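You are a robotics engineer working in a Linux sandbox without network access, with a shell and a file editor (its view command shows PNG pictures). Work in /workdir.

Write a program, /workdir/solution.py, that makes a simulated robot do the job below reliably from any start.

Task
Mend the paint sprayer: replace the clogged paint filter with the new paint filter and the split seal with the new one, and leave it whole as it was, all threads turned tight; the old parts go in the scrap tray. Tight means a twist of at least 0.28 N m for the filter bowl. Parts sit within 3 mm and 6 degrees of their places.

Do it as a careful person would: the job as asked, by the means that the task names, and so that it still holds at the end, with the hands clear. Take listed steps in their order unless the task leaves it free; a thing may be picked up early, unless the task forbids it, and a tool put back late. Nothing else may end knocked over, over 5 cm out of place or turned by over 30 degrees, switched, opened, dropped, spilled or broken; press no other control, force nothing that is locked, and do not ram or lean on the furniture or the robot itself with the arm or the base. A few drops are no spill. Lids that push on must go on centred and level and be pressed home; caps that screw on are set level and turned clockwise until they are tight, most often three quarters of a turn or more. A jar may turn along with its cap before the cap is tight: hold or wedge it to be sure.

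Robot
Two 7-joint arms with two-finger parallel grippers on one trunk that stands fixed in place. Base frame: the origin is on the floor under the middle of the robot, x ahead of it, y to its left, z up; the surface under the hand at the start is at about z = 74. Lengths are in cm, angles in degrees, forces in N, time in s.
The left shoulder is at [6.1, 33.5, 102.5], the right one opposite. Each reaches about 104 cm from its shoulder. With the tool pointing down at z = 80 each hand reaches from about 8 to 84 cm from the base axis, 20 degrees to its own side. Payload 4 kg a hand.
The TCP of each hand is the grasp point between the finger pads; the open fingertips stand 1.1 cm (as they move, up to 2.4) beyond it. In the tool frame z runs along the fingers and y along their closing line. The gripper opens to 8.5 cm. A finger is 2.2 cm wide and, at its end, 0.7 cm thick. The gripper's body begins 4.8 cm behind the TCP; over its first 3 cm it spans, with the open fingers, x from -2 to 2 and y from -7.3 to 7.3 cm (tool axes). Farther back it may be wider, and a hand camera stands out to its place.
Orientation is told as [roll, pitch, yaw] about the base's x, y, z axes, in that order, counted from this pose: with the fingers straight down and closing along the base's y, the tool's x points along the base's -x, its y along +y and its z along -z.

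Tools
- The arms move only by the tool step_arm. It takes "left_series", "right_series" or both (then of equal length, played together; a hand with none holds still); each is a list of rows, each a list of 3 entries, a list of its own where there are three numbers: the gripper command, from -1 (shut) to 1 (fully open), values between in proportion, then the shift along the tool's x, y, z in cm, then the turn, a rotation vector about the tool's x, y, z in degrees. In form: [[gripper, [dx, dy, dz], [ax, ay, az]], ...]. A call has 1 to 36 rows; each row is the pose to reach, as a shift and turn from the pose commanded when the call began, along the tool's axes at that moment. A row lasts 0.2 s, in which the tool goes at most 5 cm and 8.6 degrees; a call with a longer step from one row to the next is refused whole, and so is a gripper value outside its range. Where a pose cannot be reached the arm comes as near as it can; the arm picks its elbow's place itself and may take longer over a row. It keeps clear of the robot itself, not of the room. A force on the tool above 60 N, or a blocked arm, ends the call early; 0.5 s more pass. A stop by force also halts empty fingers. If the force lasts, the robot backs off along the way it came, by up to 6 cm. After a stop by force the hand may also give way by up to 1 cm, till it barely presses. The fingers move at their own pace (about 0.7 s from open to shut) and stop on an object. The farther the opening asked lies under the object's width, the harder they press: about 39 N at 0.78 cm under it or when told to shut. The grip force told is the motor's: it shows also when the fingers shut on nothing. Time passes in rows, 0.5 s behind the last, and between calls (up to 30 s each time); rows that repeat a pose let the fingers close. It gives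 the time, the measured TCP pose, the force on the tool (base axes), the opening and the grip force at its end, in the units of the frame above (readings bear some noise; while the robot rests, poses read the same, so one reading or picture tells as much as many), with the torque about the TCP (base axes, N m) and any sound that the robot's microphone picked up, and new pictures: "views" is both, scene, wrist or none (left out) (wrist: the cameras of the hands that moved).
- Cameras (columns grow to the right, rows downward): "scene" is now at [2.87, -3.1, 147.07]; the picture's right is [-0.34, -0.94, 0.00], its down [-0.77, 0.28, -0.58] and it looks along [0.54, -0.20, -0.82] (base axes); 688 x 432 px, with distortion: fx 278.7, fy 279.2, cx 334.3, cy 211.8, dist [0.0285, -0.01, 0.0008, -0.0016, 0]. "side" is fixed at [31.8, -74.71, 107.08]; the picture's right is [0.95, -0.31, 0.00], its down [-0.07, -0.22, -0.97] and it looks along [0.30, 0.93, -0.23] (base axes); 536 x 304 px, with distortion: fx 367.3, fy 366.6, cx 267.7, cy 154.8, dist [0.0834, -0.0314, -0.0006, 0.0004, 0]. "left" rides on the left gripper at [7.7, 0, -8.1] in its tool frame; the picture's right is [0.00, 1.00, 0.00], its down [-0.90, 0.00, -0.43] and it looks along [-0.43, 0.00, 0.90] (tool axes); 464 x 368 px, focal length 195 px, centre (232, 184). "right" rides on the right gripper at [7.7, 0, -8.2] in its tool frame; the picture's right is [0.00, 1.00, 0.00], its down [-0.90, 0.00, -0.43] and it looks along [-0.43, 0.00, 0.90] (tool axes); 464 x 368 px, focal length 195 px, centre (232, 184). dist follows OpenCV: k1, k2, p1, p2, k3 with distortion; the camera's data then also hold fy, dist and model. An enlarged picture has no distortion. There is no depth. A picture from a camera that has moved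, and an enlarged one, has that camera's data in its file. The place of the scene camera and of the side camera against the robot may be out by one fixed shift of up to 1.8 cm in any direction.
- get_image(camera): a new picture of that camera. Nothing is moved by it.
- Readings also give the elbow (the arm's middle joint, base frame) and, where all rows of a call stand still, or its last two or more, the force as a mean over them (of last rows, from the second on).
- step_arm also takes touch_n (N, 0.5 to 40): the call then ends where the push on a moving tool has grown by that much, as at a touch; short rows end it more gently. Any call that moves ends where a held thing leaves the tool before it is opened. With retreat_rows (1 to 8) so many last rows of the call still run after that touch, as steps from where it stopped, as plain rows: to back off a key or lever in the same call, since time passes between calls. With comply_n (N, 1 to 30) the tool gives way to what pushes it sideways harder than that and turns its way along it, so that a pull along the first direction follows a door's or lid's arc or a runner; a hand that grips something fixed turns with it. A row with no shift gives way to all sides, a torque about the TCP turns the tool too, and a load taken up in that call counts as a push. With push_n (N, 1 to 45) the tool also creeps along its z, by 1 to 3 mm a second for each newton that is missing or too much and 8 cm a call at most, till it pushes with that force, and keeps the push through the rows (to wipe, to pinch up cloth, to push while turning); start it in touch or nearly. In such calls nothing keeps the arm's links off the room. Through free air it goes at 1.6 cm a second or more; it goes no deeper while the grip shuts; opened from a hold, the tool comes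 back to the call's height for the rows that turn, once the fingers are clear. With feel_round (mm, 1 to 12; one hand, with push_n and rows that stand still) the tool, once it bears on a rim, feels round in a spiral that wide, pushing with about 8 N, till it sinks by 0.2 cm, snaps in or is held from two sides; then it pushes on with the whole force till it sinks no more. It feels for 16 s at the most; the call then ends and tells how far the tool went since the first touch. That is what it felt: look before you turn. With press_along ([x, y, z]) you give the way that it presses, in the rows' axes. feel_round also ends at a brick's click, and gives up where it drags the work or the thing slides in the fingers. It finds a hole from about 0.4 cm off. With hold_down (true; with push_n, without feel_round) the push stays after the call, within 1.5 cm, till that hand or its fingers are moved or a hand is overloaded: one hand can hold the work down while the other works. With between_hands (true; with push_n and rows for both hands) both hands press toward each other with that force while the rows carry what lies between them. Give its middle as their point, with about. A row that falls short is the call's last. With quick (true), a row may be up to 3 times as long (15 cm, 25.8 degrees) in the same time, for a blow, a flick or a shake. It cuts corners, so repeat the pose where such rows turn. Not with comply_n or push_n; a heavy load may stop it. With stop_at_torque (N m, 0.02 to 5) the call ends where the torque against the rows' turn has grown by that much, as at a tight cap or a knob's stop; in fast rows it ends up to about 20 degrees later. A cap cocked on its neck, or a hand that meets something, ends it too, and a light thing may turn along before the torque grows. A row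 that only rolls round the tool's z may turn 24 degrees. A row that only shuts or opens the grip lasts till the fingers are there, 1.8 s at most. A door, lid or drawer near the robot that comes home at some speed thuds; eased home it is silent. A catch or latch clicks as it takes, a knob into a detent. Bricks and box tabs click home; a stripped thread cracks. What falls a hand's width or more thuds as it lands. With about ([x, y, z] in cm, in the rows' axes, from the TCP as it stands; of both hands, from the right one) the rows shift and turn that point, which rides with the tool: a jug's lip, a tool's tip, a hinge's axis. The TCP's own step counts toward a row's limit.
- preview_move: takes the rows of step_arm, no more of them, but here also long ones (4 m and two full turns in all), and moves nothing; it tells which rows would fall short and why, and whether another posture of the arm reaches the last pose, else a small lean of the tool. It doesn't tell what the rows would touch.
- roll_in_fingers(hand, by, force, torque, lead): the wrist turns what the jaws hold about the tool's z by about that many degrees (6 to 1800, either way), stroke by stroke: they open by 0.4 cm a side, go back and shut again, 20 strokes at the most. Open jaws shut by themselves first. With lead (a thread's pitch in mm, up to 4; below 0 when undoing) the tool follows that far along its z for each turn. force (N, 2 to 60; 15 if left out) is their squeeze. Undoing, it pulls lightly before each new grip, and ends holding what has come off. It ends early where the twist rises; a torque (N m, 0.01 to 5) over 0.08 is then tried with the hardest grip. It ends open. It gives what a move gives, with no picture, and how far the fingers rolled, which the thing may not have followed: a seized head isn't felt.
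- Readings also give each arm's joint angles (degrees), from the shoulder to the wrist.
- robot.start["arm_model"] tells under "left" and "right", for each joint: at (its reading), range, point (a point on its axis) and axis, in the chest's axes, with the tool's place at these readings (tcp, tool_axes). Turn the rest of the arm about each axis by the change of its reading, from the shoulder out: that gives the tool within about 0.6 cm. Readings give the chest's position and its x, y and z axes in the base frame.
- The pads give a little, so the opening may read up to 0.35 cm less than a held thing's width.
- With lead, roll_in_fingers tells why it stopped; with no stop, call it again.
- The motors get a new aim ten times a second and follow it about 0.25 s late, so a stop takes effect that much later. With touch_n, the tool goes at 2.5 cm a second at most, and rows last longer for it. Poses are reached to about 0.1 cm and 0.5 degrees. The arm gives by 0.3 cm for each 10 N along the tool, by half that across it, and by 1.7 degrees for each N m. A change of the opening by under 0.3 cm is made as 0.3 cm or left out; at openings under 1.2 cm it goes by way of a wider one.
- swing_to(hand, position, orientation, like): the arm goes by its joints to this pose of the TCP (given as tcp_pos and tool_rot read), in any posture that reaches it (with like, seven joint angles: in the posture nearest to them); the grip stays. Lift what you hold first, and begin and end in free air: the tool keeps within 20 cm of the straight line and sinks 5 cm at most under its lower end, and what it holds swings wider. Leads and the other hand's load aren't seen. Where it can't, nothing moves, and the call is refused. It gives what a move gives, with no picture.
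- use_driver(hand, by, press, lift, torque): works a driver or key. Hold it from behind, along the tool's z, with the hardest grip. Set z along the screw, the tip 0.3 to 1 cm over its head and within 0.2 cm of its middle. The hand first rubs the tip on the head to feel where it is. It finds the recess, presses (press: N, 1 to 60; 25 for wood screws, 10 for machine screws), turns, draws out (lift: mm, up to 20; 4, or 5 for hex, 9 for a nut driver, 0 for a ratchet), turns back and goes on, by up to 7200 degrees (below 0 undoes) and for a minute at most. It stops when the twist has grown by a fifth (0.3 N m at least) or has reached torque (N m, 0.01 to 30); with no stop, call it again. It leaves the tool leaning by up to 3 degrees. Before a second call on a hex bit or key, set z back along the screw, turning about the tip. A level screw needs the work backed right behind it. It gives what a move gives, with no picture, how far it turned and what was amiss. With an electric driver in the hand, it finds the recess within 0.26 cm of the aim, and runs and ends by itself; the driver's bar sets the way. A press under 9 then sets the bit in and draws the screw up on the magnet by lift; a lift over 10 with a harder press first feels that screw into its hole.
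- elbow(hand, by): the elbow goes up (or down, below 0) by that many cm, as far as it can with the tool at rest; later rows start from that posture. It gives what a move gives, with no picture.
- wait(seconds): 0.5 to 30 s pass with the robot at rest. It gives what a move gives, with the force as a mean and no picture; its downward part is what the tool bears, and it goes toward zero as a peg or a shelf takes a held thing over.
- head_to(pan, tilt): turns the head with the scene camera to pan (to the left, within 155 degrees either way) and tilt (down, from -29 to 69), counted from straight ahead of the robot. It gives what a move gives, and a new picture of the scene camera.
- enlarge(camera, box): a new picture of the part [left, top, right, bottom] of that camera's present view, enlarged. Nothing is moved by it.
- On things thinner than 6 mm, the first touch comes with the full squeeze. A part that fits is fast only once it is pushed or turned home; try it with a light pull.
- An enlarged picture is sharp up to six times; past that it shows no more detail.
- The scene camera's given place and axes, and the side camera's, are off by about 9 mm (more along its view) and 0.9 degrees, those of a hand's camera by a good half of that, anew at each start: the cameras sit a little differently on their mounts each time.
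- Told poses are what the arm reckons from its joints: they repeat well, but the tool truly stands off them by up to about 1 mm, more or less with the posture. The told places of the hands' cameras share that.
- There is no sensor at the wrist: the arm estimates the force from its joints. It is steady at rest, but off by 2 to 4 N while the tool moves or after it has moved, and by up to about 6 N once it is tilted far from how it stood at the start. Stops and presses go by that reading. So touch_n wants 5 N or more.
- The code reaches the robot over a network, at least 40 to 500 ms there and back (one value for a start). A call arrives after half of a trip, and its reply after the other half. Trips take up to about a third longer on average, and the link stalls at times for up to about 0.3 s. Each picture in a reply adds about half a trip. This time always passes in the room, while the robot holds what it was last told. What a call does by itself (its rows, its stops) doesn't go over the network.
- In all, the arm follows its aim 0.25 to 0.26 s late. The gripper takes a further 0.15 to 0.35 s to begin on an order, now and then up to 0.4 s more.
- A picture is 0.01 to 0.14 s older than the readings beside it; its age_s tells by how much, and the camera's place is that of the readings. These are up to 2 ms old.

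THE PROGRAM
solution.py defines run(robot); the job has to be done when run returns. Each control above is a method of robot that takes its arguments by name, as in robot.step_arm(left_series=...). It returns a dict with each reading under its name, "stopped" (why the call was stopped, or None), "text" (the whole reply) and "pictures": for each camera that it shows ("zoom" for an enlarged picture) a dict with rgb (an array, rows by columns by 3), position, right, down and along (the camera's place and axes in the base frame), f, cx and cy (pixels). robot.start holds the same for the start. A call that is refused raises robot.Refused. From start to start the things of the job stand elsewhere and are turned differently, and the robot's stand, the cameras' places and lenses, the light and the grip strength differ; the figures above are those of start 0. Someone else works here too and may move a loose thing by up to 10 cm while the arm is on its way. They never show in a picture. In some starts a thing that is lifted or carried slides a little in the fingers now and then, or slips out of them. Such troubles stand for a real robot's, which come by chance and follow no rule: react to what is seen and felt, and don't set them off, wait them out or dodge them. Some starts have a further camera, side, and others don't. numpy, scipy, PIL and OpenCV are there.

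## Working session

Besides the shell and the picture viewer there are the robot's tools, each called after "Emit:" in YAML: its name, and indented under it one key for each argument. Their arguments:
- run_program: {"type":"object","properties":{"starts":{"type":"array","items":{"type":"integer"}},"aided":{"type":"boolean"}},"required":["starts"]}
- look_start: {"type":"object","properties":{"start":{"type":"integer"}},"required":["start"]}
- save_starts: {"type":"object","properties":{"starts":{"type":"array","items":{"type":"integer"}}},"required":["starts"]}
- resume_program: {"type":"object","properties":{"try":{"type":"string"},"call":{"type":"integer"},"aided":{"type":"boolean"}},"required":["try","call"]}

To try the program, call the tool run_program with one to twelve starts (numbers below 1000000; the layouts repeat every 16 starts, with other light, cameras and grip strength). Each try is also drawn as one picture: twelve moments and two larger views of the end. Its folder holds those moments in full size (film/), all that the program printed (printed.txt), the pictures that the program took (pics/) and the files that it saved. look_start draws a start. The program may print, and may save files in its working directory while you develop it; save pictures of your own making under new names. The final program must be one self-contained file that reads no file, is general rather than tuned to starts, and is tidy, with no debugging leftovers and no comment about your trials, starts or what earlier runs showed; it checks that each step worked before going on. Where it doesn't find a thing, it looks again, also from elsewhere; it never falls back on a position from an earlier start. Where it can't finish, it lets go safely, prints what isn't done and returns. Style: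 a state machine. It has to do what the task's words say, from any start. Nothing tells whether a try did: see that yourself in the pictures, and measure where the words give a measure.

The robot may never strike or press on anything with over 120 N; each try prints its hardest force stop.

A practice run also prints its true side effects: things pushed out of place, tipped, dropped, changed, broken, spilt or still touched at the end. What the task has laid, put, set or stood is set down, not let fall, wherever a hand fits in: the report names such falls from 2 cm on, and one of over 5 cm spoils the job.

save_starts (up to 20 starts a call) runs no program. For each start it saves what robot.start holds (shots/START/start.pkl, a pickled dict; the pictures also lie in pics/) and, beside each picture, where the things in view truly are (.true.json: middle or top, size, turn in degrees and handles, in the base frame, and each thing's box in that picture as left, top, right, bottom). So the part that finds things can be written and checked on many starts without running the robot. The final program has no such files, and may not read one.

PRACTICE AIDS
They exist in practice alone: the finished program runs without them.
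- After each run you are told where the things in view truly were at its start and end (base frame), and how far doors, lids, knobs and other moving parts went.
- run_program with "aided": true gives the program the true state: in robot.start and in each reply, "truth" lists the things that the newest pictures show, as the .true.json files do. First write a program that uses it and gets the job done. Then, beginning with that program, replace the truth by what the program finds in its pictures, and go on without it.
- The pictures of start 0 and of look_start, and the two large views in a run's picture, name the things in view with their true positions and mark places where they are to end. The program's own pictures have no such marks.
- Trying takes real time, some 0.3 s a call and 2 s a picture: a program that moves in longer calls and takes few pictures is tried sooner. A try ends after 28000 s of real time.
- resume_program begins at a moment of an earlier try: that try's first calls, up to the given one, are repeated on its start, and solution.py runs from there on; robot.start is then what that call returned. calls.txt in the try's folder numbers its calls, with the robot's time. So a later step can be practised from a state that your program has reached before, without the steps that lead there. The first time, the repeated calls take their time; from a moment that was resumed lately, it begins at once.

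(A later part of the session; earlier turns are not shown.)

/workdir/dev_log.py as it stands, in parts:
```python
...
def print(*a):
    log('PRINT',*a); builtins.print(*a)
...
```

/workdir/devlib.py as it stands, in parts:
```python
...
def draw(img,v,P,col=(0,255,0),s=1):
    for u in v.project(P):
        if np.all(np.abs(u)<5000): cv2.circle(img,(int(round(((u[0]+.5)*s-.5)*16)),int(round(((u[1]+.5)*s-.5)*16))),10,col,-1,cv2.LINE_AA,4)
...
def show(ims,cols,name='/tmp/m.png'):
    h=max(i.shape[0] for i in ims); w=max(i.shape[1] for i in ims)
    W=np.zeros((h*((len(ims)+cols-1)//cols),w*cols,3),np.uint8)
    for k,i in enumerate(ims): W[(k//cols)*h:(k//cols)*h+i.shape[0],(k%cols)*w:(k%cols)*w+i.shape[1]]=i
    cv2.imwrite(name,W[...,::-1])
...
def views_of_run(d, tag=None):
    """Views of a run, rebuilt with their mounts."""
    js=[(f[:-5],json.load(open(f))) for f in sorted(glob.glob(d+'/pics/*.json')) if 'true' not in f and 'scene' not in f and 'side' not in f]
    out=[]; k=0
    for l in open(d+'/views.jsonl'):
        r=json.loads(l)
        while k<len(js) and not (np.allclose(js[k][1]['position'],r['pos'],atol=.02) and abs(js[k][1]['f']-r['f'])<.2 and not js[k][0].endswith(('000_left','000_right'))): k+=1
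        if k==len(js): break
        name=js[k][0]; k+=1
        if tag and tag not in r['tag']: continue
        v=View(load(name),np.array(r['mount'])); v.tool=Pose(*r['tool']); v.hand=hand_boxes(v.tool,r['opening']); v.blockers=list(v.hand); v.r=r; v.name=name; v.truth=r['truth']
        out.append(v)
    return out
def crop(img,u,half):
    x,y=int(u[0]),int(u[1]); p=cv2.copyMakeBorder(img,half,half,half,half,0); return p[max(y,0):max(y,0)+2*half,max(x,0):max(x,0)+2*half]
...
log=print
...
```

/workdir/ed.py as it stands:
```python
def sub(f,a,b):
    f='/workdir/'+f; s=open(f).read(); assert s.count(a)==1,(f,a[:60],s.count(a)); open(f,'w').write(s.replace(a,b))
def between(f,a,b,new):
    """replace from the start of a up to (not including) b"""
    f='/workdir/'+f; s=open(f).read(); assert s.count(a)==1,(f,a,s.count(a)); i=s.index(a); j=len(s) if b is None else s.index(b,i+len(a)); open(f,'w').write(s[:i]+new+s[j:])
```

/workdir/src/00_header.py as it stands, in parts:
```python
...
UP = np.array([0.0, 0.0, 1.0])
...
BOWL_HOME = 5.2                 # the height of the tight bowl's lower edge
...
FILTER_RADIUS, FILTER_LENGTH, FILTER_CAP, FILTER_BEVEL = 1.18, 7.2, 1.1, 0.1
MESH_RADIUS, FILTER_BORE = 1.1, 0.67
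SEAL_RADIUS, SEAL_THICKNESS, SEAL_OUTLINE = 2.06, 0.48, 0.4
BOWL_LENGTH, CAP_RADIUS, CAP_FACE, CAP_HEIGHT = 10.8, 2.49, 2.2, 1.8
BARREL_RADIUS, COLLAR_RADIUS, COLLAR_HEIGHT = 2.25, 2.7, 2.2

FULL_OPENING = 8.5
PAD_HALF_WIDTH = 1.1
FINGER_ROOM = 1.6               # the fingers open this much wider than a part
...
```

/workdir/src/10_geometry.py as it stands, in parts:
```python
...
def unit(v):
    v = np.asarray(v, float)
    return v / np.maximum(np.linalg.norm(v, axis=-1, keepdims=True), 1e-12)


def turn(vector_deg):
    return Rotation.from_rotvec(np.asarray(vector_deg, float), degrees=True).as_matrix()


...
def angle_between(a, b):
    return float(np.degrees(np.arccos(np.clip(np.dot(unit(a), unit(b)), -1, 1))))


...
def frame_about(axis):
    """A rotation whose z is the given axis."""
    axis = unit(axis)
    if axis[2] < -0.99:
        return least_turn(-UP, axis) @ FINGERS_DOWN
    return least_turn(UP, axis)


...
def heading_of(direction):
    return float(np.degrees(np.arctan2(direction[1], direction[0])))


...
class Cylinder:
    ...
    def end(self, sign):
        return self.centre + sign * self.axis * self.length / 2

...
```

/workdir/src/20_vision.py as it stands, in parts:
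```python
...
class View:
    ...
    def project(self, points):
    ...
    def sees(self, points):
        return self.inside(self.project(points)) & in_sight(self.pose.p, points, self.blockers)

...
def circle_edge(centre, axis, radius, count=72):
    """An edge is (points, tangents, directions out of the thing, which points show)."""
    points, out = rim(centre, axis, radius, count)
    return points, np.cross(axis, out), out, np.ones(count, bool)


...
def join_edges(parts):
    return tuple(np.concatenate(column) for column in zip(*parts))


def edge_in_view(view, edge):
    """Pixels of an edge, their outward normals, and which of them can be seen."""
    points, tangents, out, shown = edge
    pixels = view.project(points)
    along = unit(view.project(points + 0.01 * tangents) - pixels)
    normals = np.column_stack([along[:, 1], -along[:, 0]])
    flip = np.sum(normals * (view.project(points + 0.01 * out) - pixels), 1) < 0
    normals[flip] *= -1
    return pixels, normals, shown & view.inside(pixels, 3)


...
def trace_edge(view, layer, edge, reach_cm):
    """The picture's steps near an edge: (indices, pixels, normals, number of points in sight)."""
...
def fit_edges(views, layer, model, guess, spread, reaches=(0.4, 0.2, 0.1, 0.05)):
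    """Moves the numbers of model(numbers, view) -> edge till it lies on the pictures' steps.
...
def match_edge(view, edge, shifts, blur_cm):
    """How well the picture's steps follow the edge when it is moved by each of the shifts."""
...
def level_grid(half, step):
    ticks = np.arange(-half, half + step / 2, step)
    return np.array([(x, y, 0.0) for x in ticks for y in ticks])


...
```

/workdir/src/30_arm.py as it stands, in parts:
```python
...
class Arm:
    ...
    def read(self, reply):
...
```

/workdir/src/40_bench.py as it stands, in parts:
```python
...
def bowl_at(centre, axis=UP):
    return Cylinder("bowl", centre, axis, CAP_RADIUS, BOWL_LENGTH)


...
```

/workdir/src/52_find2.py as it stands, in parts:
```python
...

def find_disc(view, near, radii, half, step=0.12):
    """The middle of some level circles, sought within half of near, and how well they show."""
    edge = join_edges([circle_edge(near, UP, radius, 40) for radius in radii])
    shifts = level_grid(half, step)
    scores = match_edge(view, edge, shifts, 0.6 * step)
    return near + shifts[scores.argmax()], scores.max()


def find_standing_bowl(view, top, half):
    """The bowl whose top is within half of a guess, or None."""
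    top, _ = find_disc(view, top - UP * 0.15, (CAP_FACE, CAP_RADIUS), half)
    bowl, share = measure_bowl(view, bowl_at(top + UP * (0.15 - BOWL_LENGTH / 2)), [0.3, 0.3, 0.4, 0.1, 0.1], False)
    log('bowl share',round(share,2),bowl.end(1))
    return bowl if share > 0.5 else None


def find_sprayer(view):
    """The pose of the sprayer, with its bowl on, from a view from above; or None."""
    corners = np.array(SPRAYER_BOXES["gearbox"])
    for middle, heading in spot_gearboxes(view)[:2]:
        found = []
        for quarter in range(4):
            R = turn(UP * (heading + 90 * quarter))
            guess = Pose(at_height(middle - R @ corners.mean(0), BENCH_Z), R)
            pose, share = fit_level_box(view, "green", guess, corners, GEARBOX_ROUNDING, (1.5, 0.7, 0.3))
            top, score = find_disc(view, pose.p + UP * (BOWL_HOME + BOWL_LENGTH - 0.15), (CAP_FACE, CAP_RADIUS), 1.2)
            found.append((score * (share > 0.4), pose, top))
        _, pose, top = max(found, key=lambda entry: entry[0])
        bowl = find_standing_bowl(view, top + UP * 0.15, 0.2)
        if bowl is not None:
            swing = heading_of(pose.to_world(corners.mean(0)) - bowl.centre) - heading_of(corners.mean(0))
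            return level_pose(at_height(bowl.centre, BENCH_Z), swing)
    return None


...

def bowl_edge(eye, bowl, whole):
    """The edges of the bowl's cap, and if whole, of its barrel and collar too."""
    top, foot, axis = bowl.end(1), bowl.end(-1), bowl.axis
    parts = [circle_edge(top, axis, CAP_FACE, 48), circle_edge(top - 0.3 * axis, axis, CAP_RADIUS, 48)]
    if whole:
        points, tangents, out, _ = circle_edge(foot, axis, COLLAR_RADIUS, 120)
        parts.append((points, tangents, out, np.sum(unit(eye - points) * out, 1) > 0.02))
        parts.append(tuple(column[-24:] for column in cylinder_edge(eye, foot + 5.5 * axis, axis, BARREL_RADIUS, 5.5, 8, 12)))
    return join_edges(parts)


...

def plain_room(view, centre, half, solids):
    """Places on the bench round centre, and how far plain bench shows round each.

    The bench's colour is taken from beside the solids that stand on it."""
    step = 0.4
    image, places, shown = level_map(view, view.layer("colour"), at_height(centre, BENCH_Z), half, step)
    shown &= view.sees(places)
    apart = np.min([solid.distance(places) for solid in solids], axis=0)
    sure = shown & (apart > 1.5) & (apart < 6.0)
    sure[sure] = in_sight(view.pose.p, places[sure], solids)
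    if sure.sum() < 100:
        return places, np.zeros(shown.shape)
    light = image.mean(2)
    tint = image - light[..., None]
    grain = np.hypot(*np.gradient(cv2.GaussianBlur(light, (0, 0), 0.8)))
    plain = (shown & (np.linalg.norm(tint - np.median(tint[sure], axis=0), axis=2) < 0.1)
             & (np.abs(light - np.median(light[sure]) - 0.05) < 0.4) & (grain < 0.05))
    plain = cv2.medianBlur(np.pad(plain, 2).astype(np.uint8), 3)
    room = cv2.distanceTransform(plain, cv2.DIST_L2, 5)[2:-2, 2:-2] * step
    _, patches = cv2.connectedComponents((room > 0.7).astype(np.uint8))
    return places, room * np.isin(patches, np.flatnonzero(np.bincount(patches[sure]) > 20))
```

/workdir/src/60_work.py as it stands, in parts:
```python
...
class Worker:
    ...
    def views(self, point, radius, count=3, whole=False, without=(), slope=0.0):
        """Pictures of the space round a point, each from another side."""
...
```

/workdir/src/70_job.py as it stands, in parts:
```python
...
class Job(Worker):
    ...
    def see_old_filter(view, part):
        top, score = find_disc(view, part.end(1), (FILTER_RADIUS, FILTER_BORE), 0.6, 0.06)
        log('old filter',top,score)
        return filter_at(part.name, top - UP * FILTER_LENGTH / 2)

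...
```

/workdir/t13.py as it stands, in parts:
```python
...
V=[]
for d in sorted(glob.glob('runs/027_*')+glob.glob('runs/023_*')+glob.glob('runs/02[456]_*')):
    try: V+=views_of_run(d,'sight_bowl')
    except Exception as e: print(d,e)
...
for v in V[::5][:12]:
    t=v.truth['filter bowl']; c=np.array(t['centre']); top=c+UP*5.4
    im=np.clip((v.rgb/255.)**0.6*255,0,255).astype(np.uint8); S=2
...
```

View /tmp/m.png

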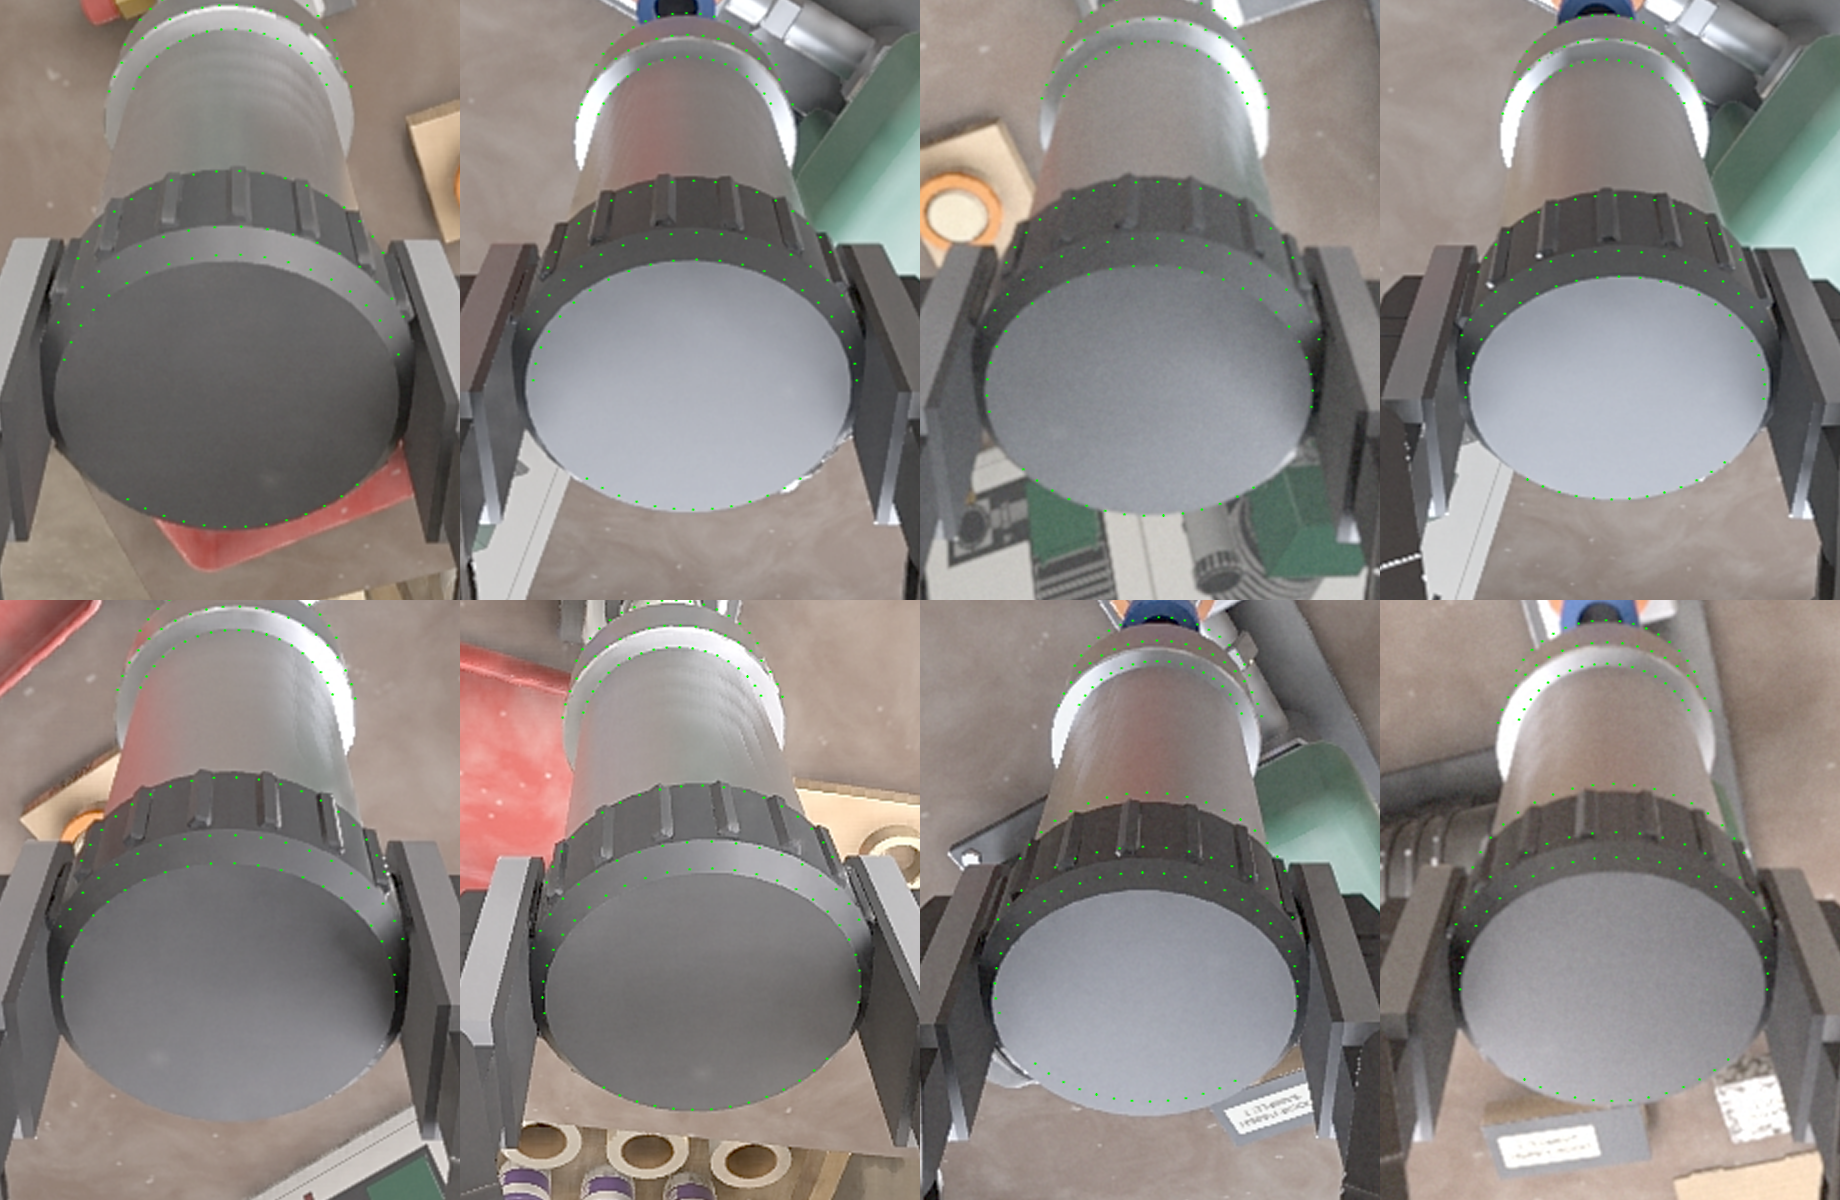

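```bash
cd /workdir && cat > t14.py <<'E'
from devlib import *
V=[]
for d in sorted(glob.glob('runs/027_*')+glob.glob('runs/023_*')+glob.glob('runs/026_*')):
    if os.path.exists(d+'/views.jsonl'): V+=views_of_run(d,'sight_bowl')
R0=np.array([(2.2,0),(2.42,0.28),(2.4,1.8),(2.25,8.5),(2.7,8.7),(2.7,10.8)])
LIM=[-9,0.03,0.03,0.03,-0.03,0.03]
def edge(eye,top,axis,R,which=range(6)):
    parts=[]
    for k in which:
        P,T,O,_=circle_edge(top-R[k][1]*axis,axis,R[k][0],60)
        parts.append((P,T,O,np.sum(unit(eye-P)*O,1)>LIM[k]))
    return join_edges(parts)
def fit(v,top,R,spread,reaches):
    def m(x,_): return edge(v.pose.p,x[:3],turn([x[3],x[4],0])@UP,R)
    return fit_edges([v],'colour',m,[*top,0,0],spread,reaches)
R=R0.copy()
for it in range(3):
    poses=[]
    for v in V:
        c=np.array(v.truth['filter bowl']['centre']); x,s=fit(v,c+UP*5.4,R,[.15,.15,.1,1,1],(0.15,0.08,0.05)); poses.append(x)
    res=[]
    for k in range(6):
        o=[]
        for v,x in zip(V,poses):
            def m(p,_):
                RR=R.copy(); RR[k]=p; return edge(v.pose.p,x[:3],turn([x[3],x[4],0])@UP,RR,[k])
            p,s=fit_edges([v],'colour',m,R[k],[.1,.1 if k else 1e-3],(0.1,0.05)); o.append([*p,s[0]])
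        o=np.array(o); print(k,np.median(o,0),o.std(0)); res.append(np.median(o,0)[:2])
    R=np.array(res)
    E=np.array([v.tool.R.T@(x[:3]-np.array(v.truth['filter bowl']['centre'])-UP*5.4) for v,x in zip(V,poses)]); print('pose',E.mean(0),E.std(0),np.std([x[3:] for x in poses],0))
E
python t14.py
```

```text
0 [ 2.18 -0.    0.65] [0.02 0.   0.19]
1 [2.45 0.25 0.79] [0.03 0.03 0.1 ]
2 [2.44 1.79 0.83] [0.02 0.03 0.1 ]
3 [2.24 8.53 0.78] [0.01 0.01 0.16]
4 [2.7  8.72 1.  ] [0.01 0.02 0.05]
5 [ 2.68 10.79  0.81] [0.01 0.01 0.1 ]
pose [ 0.06  0.02 -0.05] [0.07 0.06 0.04] [0.41 0.34]
0 [ 2.17 -0.    0.83] [0.01 0.   0.17]
1 [2.47 0.24 0.83] [0.01 0.02 0.11]
2 [2.45 1.78 0.86] [0.01 0.02 0.09]
3 [2.24 8.56 0.78] [0.01 0.01 0.16]
4 [2.7  8.73 1.  ] [0.01 0.02 0.05]
5 [ 2.68 10.79  0.81] [0.01 0.01 0.1 ]
pose [ 0.06  0.02 -0.07] [0.09 0.07 0.04] [0.37 0.31]
0 [ 2.17 -0.    0.89] [0.01 0.   0.14]
1 [2.48 0.24 0.83] [0.01 0.03 0.06]
2 [2.46 1.77 0.86] [0.01 0.02 0.07]
3 [2.23 8.58 0.78] [0.01 0.01 0.16]
4 [2.69 8.74 1.  ] [0.01 0.02 0.05]
5 [ 2.67 10.79  0.81] [0.01 0.01 0.09]
pose [ 0.07  0.03 -0.09] [0.09 0.08 0.04] [0.36 0.3 ]
```

```bash
cd /workdir && cat > t15.py <<'E'
import json,glob,os,sys,numpy as np
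for d in sorted(glob.glob(sys.argv[1])):
    if not os.path.exists(d+'/views.jsonl'): continue
    last={}; out=[]
    for l in open(d+'/views.jsonl'):
        r=json.loads(l)
        for k,t in r['truth'].items():
            c=np.array(t['centre'])
            if k in last and np.linalg.norm(c-last[k])>0.4 and k not in('filter bowl','clogged paint filter','split seal') and not (k.startswith('new') and r['n']>110 and any(w in r['tag'] for w in('sight','fit_','put_on'))): out.append((r['n'],k,last[k].tolist(),c.tolist(),r['tag']))
            last[k]=c
    print(d,out)
print(list(last))
E
python t15.py 'runs/02[37]_*'
```

```text
runs/023_start100 []
runs/023_start101 []
runs/023_start102 []
runs/023_start103 []
runs/023_start104 []
runs/023_start105 []
runs/023_start106 []
runs/023_start107 []
runs/023_start108 []
runs/023_start109 []
runs/023_start110 []
runs/023_start111 []
runs/027_start112 []
runs/027_start113 []
runs/027_start115 []
runs/027_start116 []
runs/027_start117 []
runs/027_start118 []
runs/027_start119 []
runs/027_start120 []
runs/027_start121 []
runs/027_start122 []
runs/027_start123 []
['new seal', 'new paint filter', 'filter bowl', 'scrap tray', 'tub of joint compound', 'cup of water', 'countertop sample', 'leaflet', 'door sample', 'clogged paint filter', 'split seal']
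```

```bash
cd /workdir && cp -r src src_bak_027 && cat > /tmp/e1.py <<'E'
import sys; sys.path.insert(0,'/workdir')
from ed import *
between('src/00_header.py','BOWL_LENGTH, CAP_RADIUS','\nFULL_OPENING','''BOWL_LENGTH, CAP_RADIUS, COLLAR_RADIUS = 10.8, 2.49, 2.7
CAP_RIMS = ((2.18, 0.0), (2.46, 0.27), (2.45, 1.8))                   # radius, depth under the top
COLLAR_RIMS = ((2.25, 8.52), (2.7, 8.72), (2.69, 10.8))
''')
between('src/52_find2.py','def bowl_edge','def plain_room','''def bowl_edge(eye, bowl, rims):
    """These rims of the bowl, as an eye above its cap sees them."""
    parts = []
    for radius, depth in rims:
        points, tangents, out, _ = circle_edge(bowl.end(1) - depth * bowl.axis, bowl.axis, radius, 60)
        sight = unit(eye - points)
        rise, facing = sight @ bowl.axis, np.sum(sight * out, 1)
        if depth < 1.0:
            shown = (depth == 0) | (facing + rise > 0.1)
        else:
            shown = (facing > 0.03) & (radius + facing / rise * (depth - 1.8) > CAP_RADIUS - 0.05)
        parts.append((points, tangents, out, shown))
    return join_edges(parts)


def measure_bowl(view, bowl, reach, tilt):
    """The bowl fitted near a guess, and the share of its rims that show.

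    Its top is sought within reach (x, y, z) of the guess; tilt is how far its axis may stray."""
    points, tangents, out, shown = bowl_edge(view.pose.p, bowl, CAP_RIMS)
    shifts = np.array(list(itertools.product(*(np.linspace(-r, r, 2 * int(np.ceil(r / 0.1)) + 1) for r in reach))))
    top = bowl.end(1) + shifts[match_edge(view, (points, tangents, out, shown & view.sees(points)), shifts, 0.06).argmax()]
    side = frame_about(bowl.axis)[:, :2]

    def bowl_of(x):
        axis = turn(side @ x[3:]) @ bowl.axis
        return bowl_at(x[:3] - axis * BOWL_LENGTH / 2, axis)

    def edge_of(x, _=None):
        return bowl_edge(view.pose.p, bowl_of(x), CAP_RIMS + COLLAR_RIMS)

    leans = tilt * level_grid(1.0, 1 / np.ceil(tilt))[:, :2] if tilt >= 1 else np.zeros((1, 2))
    lean = max(leans, key=lambda lean: match_edge(view, edge_of(np.concatenate([top, lean])), np.zeros((1, 3)), 0.06))
    numbers, shares = fit_edges([view], "colour", edge_of, [*top, *lean],
                                [*np.minimum(np.add(reach, 0.01), 0.15), tilt / 4, tilt / 4], (0.12, 0.06))
    return bowl_of(numbers), shares[0]


''')
between('src/52_find2.py','def find_standing_bowl','def find_sprayer','''def find_standing_bowl(view, bowl, half):
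    """The upright bowl that stands within half of a guess, or None."""
    bowl, share = measure_bowl(view, bowl, (half, half, 0.0), 0.01)
    log('bowl share',round(share,2),bowl.end(1))
    return bowl if share > 0.5 else None


''')
sub('src/52_find2.py','''top, score = find_disc(view, pose.p + UP * (BOWL_HOME + BOWL_LENGTH - 0.15), (CAP_FACE, CAP_RADIUS), 1.2)''','''top, score = find_disc(view, pose.p + UP * (BOWL_HOME + BOWL_LENGTH), CAP_RIMS[:2], 1.2)''')
sub('src/52_find2.py','''find_standing_bowl(view, top + UP * 0.15, 0.2)''','''find_standing_bowl(view, bowl_at(top - UP * BOWL_LENGTH / 2), 0.2)''')
between('src/52_find2.py','def find_disc','    shifts = level_grid','''def find_disc(view, near, rims, half, step=0.12):
    """The middle of some level rims (radius, depth), sought within half of near, and how well they show."""
    edge = join_edges([circle_edge(near - UP * depth, UP, radius, 40) for radius, depth in rims])
''')
sub('src/70_job.py','(FILTER_RADIUS, FILTER_BORE), 0.6','((FILTER_RADIUS, 0), (FILTER_BORE, 0)), 0.6')
E
python /tmp/e1.py && cat > t14.py <<'E'
from devlib import *
import devlib
devlib.log=lambda *a:None
rng=np.random.default_rng(0)
D=[d for d in sorted(glob.glob('runs/027_*')+glob.glob('runs/023_*')+glob.glob('runs/026_*')) if os.path.exists(d+'/views.jsonl')]
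ALL=[v for d in D for v in views_of_run(d)]
E=[];t=time.time()
V=[v for v in ALL if 'sight_bowl' in v.r['tag']]
for v in V:
    c=np.array(v.truth['filter bowl']['centre']); a=v.tool.R
    ax=turn(a[:,1]*rng.uniform(-5,5))@UP
    top=c+UP*5.4+a@[rng.uniform(-.3,.3),0,rng.uniform(-.6,.6)]
    b,s=measure_bowl(v,bowl_at(top-ax*5.4,ax),(.4,.4,.7),6)
    E.append([*(a.T@(b.centre-c)),angle_between(b.axis,UP),s])
E=np.array(E); print(E.mean(0),E.std(0),E.min(0),E.max(0),(time.time()-t)/len(V))
E=[];t=time.time()
V=[v for v in ALL if 'reach_for' in v.r['tag'] and 'bowl' in v.r['tag']]
for v in V:
    c=np.array(v.truth['filter bowl']['centre'])
    b,s=measure_bowl(v,bowl_at(c+[*rng.uniform(-.6,.6,2),0]),(.7,.7,0),0.01)
    E.append([*(v.tool.R.T@(b.centre-c)),angle_between(b.axis,UP),s])
E=np.array(E); print(E.mean(0),E.std(0),E.min(0),E.max(0),(time.time()-t)/len(V))
E=[];t=time.time()
for d in D:
    V=[v for v in views_of_run(d) if 'chart/find_near' in v.r['tag'] or 'find_near/views' in v.r['tag']]
    v=V[1]; c=np.array(v.truth['filter bowl']['centre']); p=find_sprayer(v)
    if p is None: print(d,None); continue
    b,s=measure_bowl(v,bowl_at(p.p+UP*10.6),(.2,.2,0),0.01)
    E.append([*(p.p-c)[:2],s,heading_of(p.R[:,0])])
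E=np.array(E); print(E.mean(0),E.std(0),E.min(0),E.max(0),(time.time()-t)/len(D))
E
python t14.py
```

```text
[ 0.03  0.03 -0.07  0.42  0.8 ] [0.08 0.07 0.05 0.21 0.04] [-0.16 -0.11 -0.21  0.08  0.72] [0.2  0.2  0.02 0.91 0.89] 0.6813471026536895Traceback (most recent call last):
  File "/workdir/t14.py", line 20, in <module>
    b,s=measure_bowl(v,bowl_at(c+[*rng.uniform(-.6,.6,2),0]),(.7,.7,0),0.01)
        ~~~~~~~~~~~~^^^^^^^^^^^^^^^^^^^^^^^^^^^^^^^^^^^^^^^^^^^^^^^^^^^^^^^^
  File "/workdir/src/52_find2.py", line 175, in measure_bowl
    top = bowl.end(1) + shifts[match_edge(view, (points, tangents, out, shown & view.sees(points)), shifts, 0.06).argmax()]
                               ~~~~~~~~~~^^^^^^^^^^^^^^^^^^^^^^^^^^^^^^^^^^^^^^^^^^^^^^^^^^^^^^^^^^^^^^^^^^^^^^^^
  File "/workdir/src/20_vision.py", line 212, in match_edge
    blur = max(blur_cm * view.scale_at(points[0] + shifts.mean(0)), 0.5)
                                       ~~~~~~^^^
IndexError: index 0 is out of bounds for axis 0 with size 0
```

```bash
cd /workdir && python - <<'E'
from ed import *
sub('src/20_vision.py','''    points, tangents, out, shown = edge
    _, normals, _ = edge_in_view(view, (points + shifts''','''    points, tangents, out, shown = edge
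    if not shown.any():
        return np.zeros(len(shifts))
    _, normals, _ = edge_in_view(view, (points + shifts''')
s=open('t14.py').read()
s=s.replace("""    E.append([*(v.tool.R.T@(b.centre-c)),angle_between(b.axis,UP),s])""","""    E.append([*(v.tool.R.T@(b.centre-c)),angle_between(b.axis,UP),s])
    if s<0.6: print(v.name,v.r['tag'],E[-1],c,v.tool.p)""")
open('t14.py','w').write(s)
E
python t14.py
```

```text
[ 0.03  0.03 -0.07  0.42  0.8 ] [0.08 0.07 0.05 0.21 0.04] [-0.16 -0.11 -0.21  0.08  0.72] [0.2  0.2  0.02 0.91 0.89] 0.9375396530802657
runs/023_start100/pics/063_zoom take_off_bowl/reach_for/look [np.float64(0.0005000632053746189), np.float64(-0.02289099161788411), np.float64(-0.0066608216357338405), 8.221091021708744e-05, np.float64(0.5857142857142857)] [59.   5.  84.6] [59.    5.1  93.86]
runs/023_start101/pics/064_zoom take_off_bowl/reach_for/look [np.float64(0.09551383376668894), np.float64(0.027154897690135495), np.float64(-0.010464388915229697), 6.305220979862981e-05, np.float64(0.5879396984924623)] [59.   0.  84.6] [58.89  0.19 93.89]
runs/023_start101/pics/192_zoom put_on_bowl/reach_for/look [np.float64(-0.0547990842082254), np.float64(0.04025351832985656), np.float64(-0.008728637168757377), 8.42990693966501e-05, np.float64(0.5841584158415841)] [48.  17.2 79.4] [48.21 17.42 88.92]
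runs/023_start103/pics/061_zoom take_off_bowl/reach_for/look [np.float64(0.09728267342912073), np.float64(-0.05406821680186716), np.float64(-0.00791506722339327), 9.522160097447848e-05, np.float64(0.5603864734299517)] [59.  25.  84.6] [59.13 24.95 93.93]
runs/023_start107/pics/063_zoom take_off_bowl/reach_for/look [np.float64(-0.017506117256922627), np.float64(-0.04767446073574743), np.float64(-0.006486146786862672), 0.0001546650490601701, np.float64(0.5769230769230769)] [59.  10.  84.6] [59.09 10.02 93.93]
runs/023_start108/pics/065_zoom take_off_bowl/reach_for/look [np.float64(0.10110588201623165), np.float64(-0.01268610713029906), np.float64(-0.005014043999686532), 0.00014201415323549933, np.float64(0.551219512195122)] [59.   0.  84.6] [58.96  0.2  93.99]
runs/023_start108/pics/206_zoom put_on_bowl/reach_for/look [np.float64(-1.3213957313558313), np.float64(-0.6711099193926835), np.float64(0.007117326782999923), 0.0, np.float64(0.0)] [62.1 -1.   2.6] [ 34.97 -12.5   87.77]
runs/023_start110/pics/062_zoom take_off_bowl/reach_for/look [np.float64(-0.09656003878950814), np.float64(0.01707966616488267), np.float64(-0.004132652133677248), 0.00020374982064260425, np.float64(0.5436893203883495)] [59.   5.  84.6] [59.01  5.24 93.95]
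runs/027_start113/pics/194_zoom put_on_bowl/reach_for/look [np.float64(0.007028373650296759), np.float64(0.0318998415631933), np.float64(-0.007050502344028612), 0.00010745344254279549, np.float64(0.5789473684210527)] [51.3 28.8 79.4] [51.28 28.86 88.67]
runs/027_start119/pics/061_zoom take_off_bowl/reach_for/look [np.float64(-0.04670020658927975), np.float64(-0.02103092919499718), np.float64(-0.00871181315818427), 0.00013782826310545853, np.float64(0.44711538461538464)] [59.  25.  84.6] [59.02 24.92 93.86]
runs/027_start119/pics/206_zoom put_on_bowl/reach_for/look [np.float64(-0.08832194437361954), np.float64(-0.08616851136732621), np.float64(-0.0074256268752014454), 0.00013291201960315949, np.float64(0.48095238095238096)] [52.6 49.2 79.4] [52.69 48.8  88.89]
runs/027_start122/pics/197_zoom put_on_bowl/reach_for/look [np.float64(0.015057841609591248), np.float64(0.0764502041058067), np.float64(-0.003734926258823237), 0.00015458726574105864, np.float64(0.5961538461538461)] [51.4 29.  79.4] [51.25 29.11 88.85]
runs/027_start123/pics/061_zoom take_off_bowl/reach_for/look [np.float64(0.06303222014739909), np.float64(0.1179827204728161), np.float64(-0.0034039557571535063), 0.00013594049852193454, np.float64(0.5365853658536586)] [59.  10.  84.6] [58.9   9.99 94.02]
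runs/027_start123/pics/200_zoom put_on_bowl/reach_for/look [np.float64(0.0671706617909953), np.float64(0.1224842253820007), np.float64(-0.003091099859945689), 0.0001808630352120227, np.float64(0.558252427184466)] [50.2 32.9 79.4] [50.03 32.77 89.22]
[-0.03 -0.   -0.01  0.    0.63] [0.21 0.12 0.   0.   0.12] [-1.32 -0.67 -0.01  0.    0.  ] [0.12 0.12 0.01 0.   0.8 ] 0.062192597040315954Traceback (most recent call last):
  File "/workdir/t14.py", line 27, in <module>
    v=V[1]; c=np.array(v.truth['filter bowl']['centre']); p=find_sprayer(v)
      ~^^^
IndexError: list index out of range
```

```bash
cd /workdir && cat > t16.py <<'E'
from devlib import *
ims=[]
for s in (119,123,113):
  for v in views_of_run(f'runs/027_start{s}'):
    if 'reach_for' in v.r['tag'] and 'bowl' in v.r['tag']:
        c=np.array(v.truth['filter bowl']['centre'])
        b,sh=measure_bowl(v,bowl_at(c),(.7,.7,0),0.01)
        im=np.clip((v.rgb/255.)**0.7*255,0,255).astype(np.uint8); S=2
        im=cv2.resize(im,None,fx=S,fy=S,interpolation=cv2.INTER_CUBIC)
        e=bowl_edge(v.pose.p,b,CAP_RIMS+COLLAR_RIMS)
        idx,found,_,n=trace_edge(v,'colour',e,0.06)
        P=e[0]; draw(im,v,P[e[3]],(255,0,0),S); draw(im,v,P[idx],(0,255,0),S)
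        ims.append(crop(im,v.project(c+UP*2)*S,300))
show(ims,3)
print(set(v.r['tag'] for v in views_of_run('runs/027_start119')))
E
python t16.py
```

```text
{'run/put_on_bowl/look', 'put_on_bowl/reach_for/look', 'take/reach_for/look', 'scrap_seal/scrap/look', 'free_places/views/look', 'find_near/views/look', 'run/fit_seal/look', 'run/calibrate/look', 'scrap_filter/scrap/look', 'run/fit_filter/look', 'take_off_bowl/reach_for/look', 'sight_seal/sight/look', 'sight_filter/sight/look', 'sight_bowl/sight/look'}
```

View /tmp/m.png

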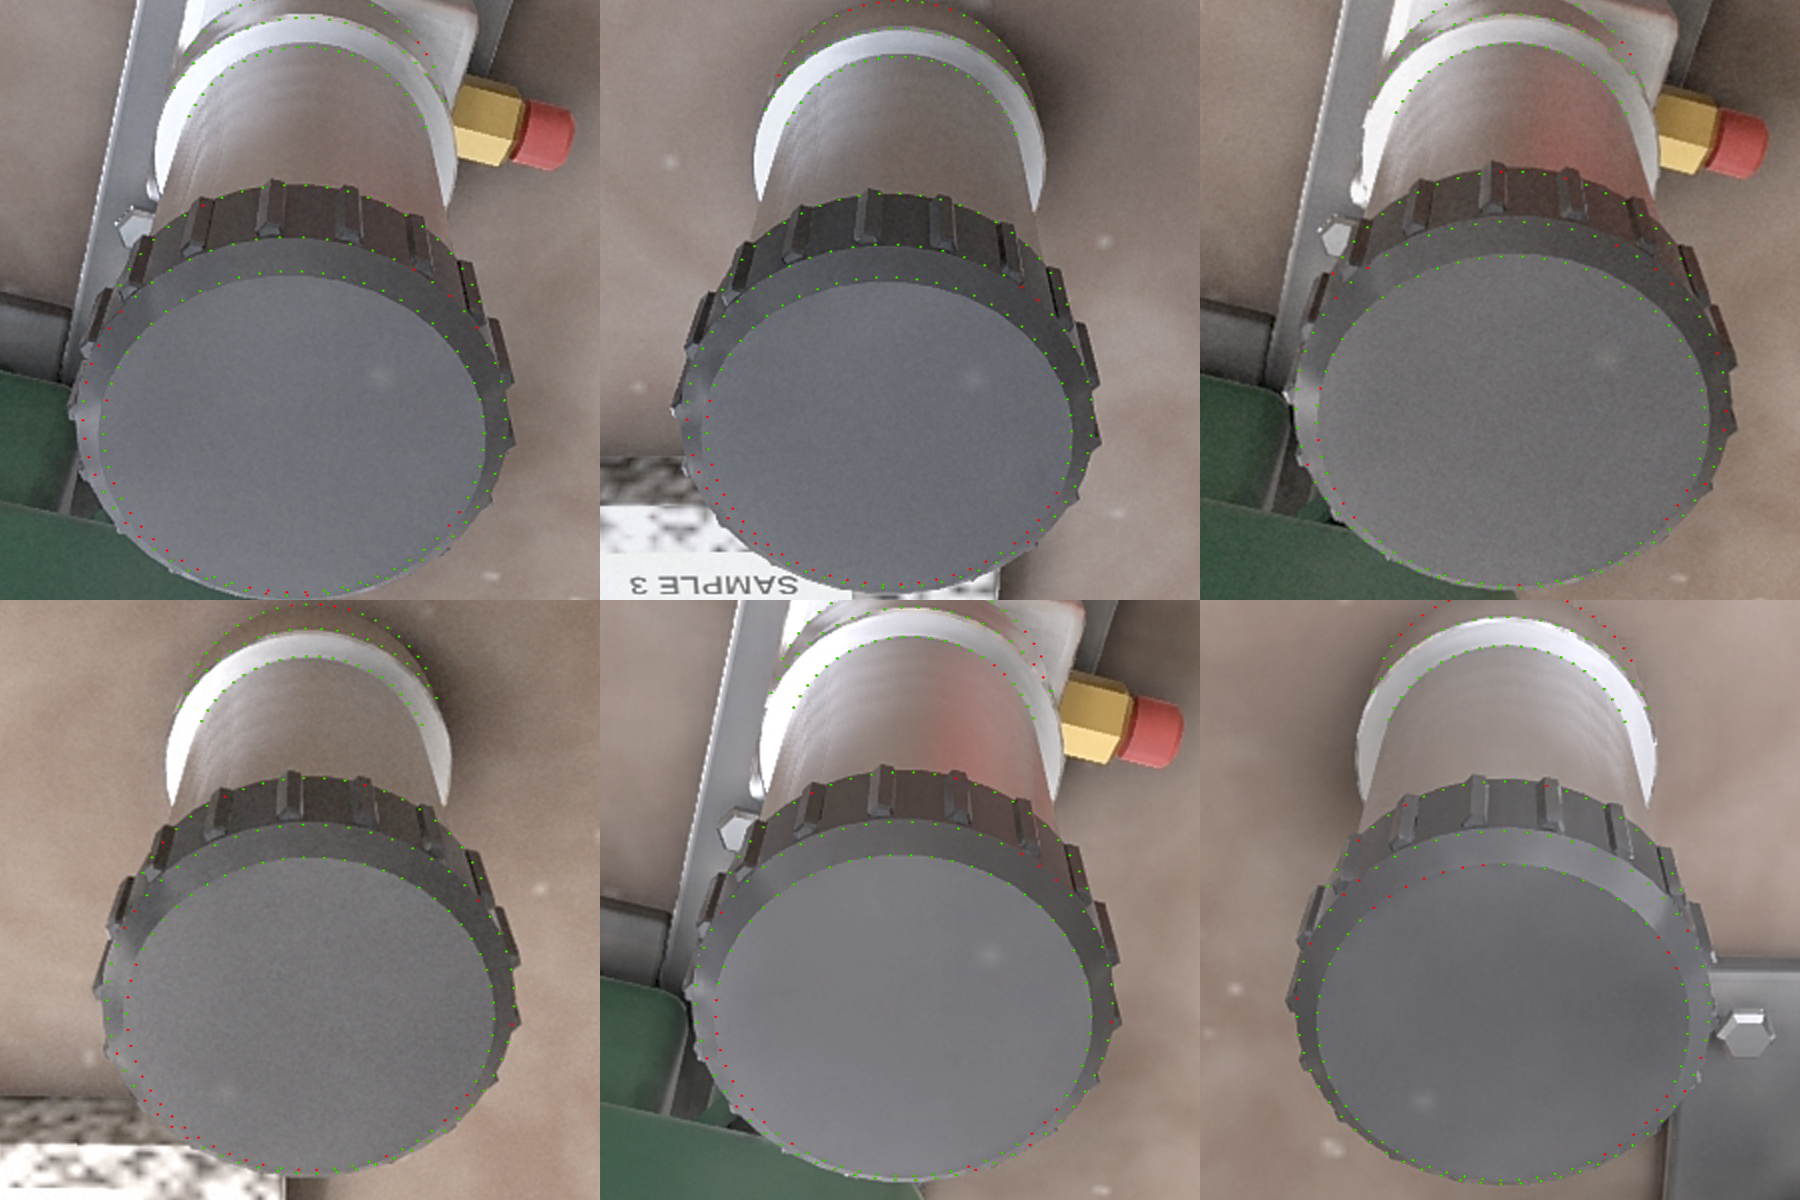

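```bash
cd /workdir && sed -i 's/CAP_RIMS = ((2.18, 0.0), (2.46, 0.27), (2.45, 1.8)) /CAP_RIMS = ((2.16, 0.0), (2.45, 0.26), (2.44, 1.8)) /' src/00_header.py && cat > t14.py <<'E'
from devlib import *
import devlib
devlib.log=lambda *a:None
rng=np.random.default_rng(0)
D=[d for d in sorted(glob.glob('runs/027_*')+glob.glob('runs/023_*')+glob.glob('runs/026_*')) if os.path.exists(d+'/views.jsonl')]
ALL=[v for d in D for v in views_of_run(d)]
E=[];t=time.time()
V=[v for v in ALL if 'sight_bowl' in v.r['tag']][::2]
for v in V:
    c=np.array(v.truth['filter bowl']['centre']); a=v.tool.R
    ax=turn(a[:,1]*rng.uniform(-5,5))@UP
    top=c+UP*5.4+a@[rng.uniform(-.3,.3),0,rng.uniform(-.6,.6)]
    b,s=measure_bowl(v,bowl_at(top-ax*5.4,ax),(.4,.4,.7),6)
    E.append([*(a.T@(b.centre-c)),angle_between(b.axis,UP),s])
E=np.array(E); print(E.mean(0),E.std(0),E.min(0),E.max(0),(time.time()-t)/len(V))
E=[];t=time.time(); F=[]
V=[v for v in ALL if 'reach_for' in v.r['tag'] and 'bowl' in v.r['tag'] and v.truth['filter bowl']['centre'][2]>70]
for v in V:
    c=np.array(v.truth['filter bowl']['centre'])
    b,s=measure_bowl(v,bowl_at(c+[*rng.uniform(-.6,.6,2),0]),(.7,.7,0.1),0.01)
    E.append([*(v.tool.R.T@(b.centre-c)),angle_between(b.axis,UP),s])
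    F.append(measure_bowl(v,bowl_at(c+rng.uniform(1.3,3)*turn(UP*rng.uniform(0,360))[0]),(.7,.7,0.1),0.01)[1])
E=np.array(E); print(E.mean(0),E.std(0),E.min(0),E.max(0),(time.time()-t)/len(V)); print('false',np.sort(F)[-8:])
E=[];t=time.time(); F=[]
for d in D:
    V=[v for v in views_of_run(d) if 'find_near/views' in v.r['tag']]
    if len(V)<2: continue
    v=V[1]; c=np.array(v.truth['filter bowl']['centre']); p=find_sprayer(v)
    if p is None: print(d,None); continue
    b,s=measure_bowl(v,bowl_at(p.p+UP*10.6),(.2,.2,0.1),0.01)
    for k in range(4): F.append(measure_bowl(v,bowl_at(c+rng.uniform(2,10)*turn(UP*rng.uniform(0,360))[0]),(1,1,0.1),0.01)[1])
    E.append([*(p.p-c)[:2],s,heading_of(p.R[:,0])])
E=np.array(E); print(E.mean(0),E.std(0),E.min(0),E.max(0),(time.time()-t)/len(D)); print('false',np.sort(F)[-8:])
E
python t14.py
```

```text
[ 0.13  0.04 -0.17  1.11  0.76] [0.27 0.09 0.17 1.14 0.12] [-0.43 -0.1  -0.61  0.23  0.45] [0.87 0.21 0.11 4.06 0.87] 1.1072131452106295
[ 0.06  0.01 -0.14  0.    0.63] [0.07 0.05 0.05 0.   0.09] [-0.09 -0.1  -0.32  0.    0.43] [ 0.21  0.14 -0.04  0.    0.83] 0.14230462908744812
false [0.22 0.22 0.23 0.23 0.24 0.24 0.26 0.29]
[-0.04 -0.04  0.75 -0.12] [0.06 0.09 0.04 0.11] [-0.13 -0.26  0.66 -0.35] [0.1  0.11 0.81 0.1 ] 0.8441764016946157
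false [0.39 0.4  0.4  0.42 0.43 0.5  0.5  0.53]
```

```bash
cd /workdir && cat > t14.py <<'E'
from devlib import *
import devlib
devlib.log=lambda *a:None
rng=np.random.default_rng(0)
D=[d for d in sorted(glob.glob('runs/027_*')+glob.glob('runs/023_*')+glob.glob('runs/026_*')) if os.path.exists(d+'/views.jsonl')]
ALL=[v for d in D for v in views_of_run(d)]
V=[v for v in ALL if 'sight_bowl' in v.r['tag'] or 'reach_for' in v.r['tag'] and 'bowl' in v.r['tag'] and v.truth['filter bowl']['centre'][2]>70]
# rim sizes with the height fixed at the truth
R=np.array([(2.18,0),(2.46,0.27),(2.45,1.8),(2.25,8.52),(2.7,8.72),(2.69,10.8)])
for it in range(3):
    poses=[]
    for v in V:
        c=np.array(v.truth['filter bowl']['centre'])
        x,s=fit_edges([v],'colour',lambda x,_:bowl_edge(v.pose.p,bowl_at(x[:3],turn([x[3],x[4],0])@UP),R),[*c,0,0],[.15,.15,.1,.5,.5],(0.15,0.08,0.05)); poses.append(x)
    dz=np.mean([x[2]-v.truth['filter bowl']['centre'][2] for v,x in zip(V,poses)]); print('dz',dz)
    res=[]
    for k in range(6):
        o=[]
        for v,x in zip(V,poses):
            b=bowl_at(x[:3],turn([x[3],x[4],0])@UP)
            def m(p,_):
                e=bowl_edge(v.pose.p,b,[R[k]]); return circle_edge(b.end(1)-p[1]*b.axis,b.axis,p[0],60)[:3]+(e[3],)
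            p,s=fit_edges([v],'colour',m,R[k],[.1,.1 if k else 1e-3],(0.1,0.05)); o.append([*p,s[0],'sight' in v.r['tag']])
        o=np.array(o); print(k,np.median(o[o[:,3]>0],0),np.median(o[o[:,3]==0],0),o.std(0)); res.append(np.median(o,0)[:2])
    R=np.array(res); R[:,0]*=1+dz/11*np.array([1,1,.9,.5,.5,.45]); print(R.round(3).tolist())
E
python t14.py
```

```text
dz 0.09017956116424473
0 [ 2.17 -0.    0.88  1.  ] [ 2.17 -0.    0.74  0.  ] [0.01 0.   0.15 0.5 ]
1 [2.45 0.32 0.79 1.  ] [2.47 0.29 0.73 0.  ] [0.01 0.02 0.09 0.5 ]
2 [2.46 1.79 0.83 1.  ] [2.46 1.79 0.73 0.  ] [0.01 0.02 0.09 0.5 ]
3 [2.24 8.55 0.78 1.  ] [2.25 8.57 1.   0.  ] [0.01 0.01 0.15 0.5 ]
4 [2.7  8.73 1.   1.  ] [2.68 8.74 0.95 0.  ] [0.01 0.01 0.07 0.5 ]
5 [ 2.68 10.8   0.81  1.  ] [ 2.69 10.8   0.9   0.  ] [0.01 0.01 0.16 0.5 ]
[[2.192, -0.0], [2.485, 0.292], [2.478, 1.791], [2.254, 8.558], [2.701, 8.734], [2.694, 10.799]]
dz 0.03622548092807727
0 [ 2.19 -0.    0.88  1.  ] [ 2.19 -0.    0.73  0.  ] [0.01 0.   0.15 0.5 ]
1 [2.47 0.33 0.78 1.  ] [2.49 0.3  0.73 0.  ] [0.01 0.02 0.09 0.5 ]
2 [2.48 1.78 0.87 1.  ] [2.48 1.79 0.73 0.  ] [0.01 0.02 0.09 0.5 ]
3 [2.24 8.58 0.78 1.  ] [2.25 8.6  1.   0.  ] [0.   0.01 0.15 0.5 ]
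4 [2.71 8.74 1.   1.  ] [2.69 8.75 0.95 0.  ] [0.01 0.01 0.07 0.5 ]
5 [ 2.68 10.79  0.81  1.  ] [ 2.69 10.8   0.9   0.  ] [0.01 0.01 0.16 0.5 ]
[[2.196, -0.0], [2.494, 0.305], [2.49, 1.791], [2.249, 8.591], [2.701, 8.749], [2.692, 10.798]]
dz 0.02017128537397253
0 [ 2.2  -0.    0.88  1.  ] [ 2.2  -0.    0.72  0.  ] [0.01 0.   0.14 0.5 ]
1 [2.48 0.34 0.79 1.  ] [2.5  0.31 0.74 0.  ] [0.01 0.02 0.09 0.5 ]
2 [2.49 1.79 0.87 1.  ] [2.49 1.8  0.73 0.  ] [0.01 0.02 0.1  0.5 ]
3 [2.24 8.61 0.78 1.  ] [2.24 8.63 1.   0.  ] [0.   0.01 0.15 0.5 ]
4 [2.71 8.76 1.   1.  ] [2.69 8.77 0.95 0.  ] [0.01 0.01 0.07 0.5 ]
5 [ 2.68 10.79  0.81  1.  ] [ 2.69 10.8   0.9   0.  ] [0.01 0.01 0.16 0.5 ]
[[2.2, -0.0], [2.497, 0.315], [2.496, 1.793], [2.245, 8.621], [2.699, 8.763], [2.691, 10.797]]
```

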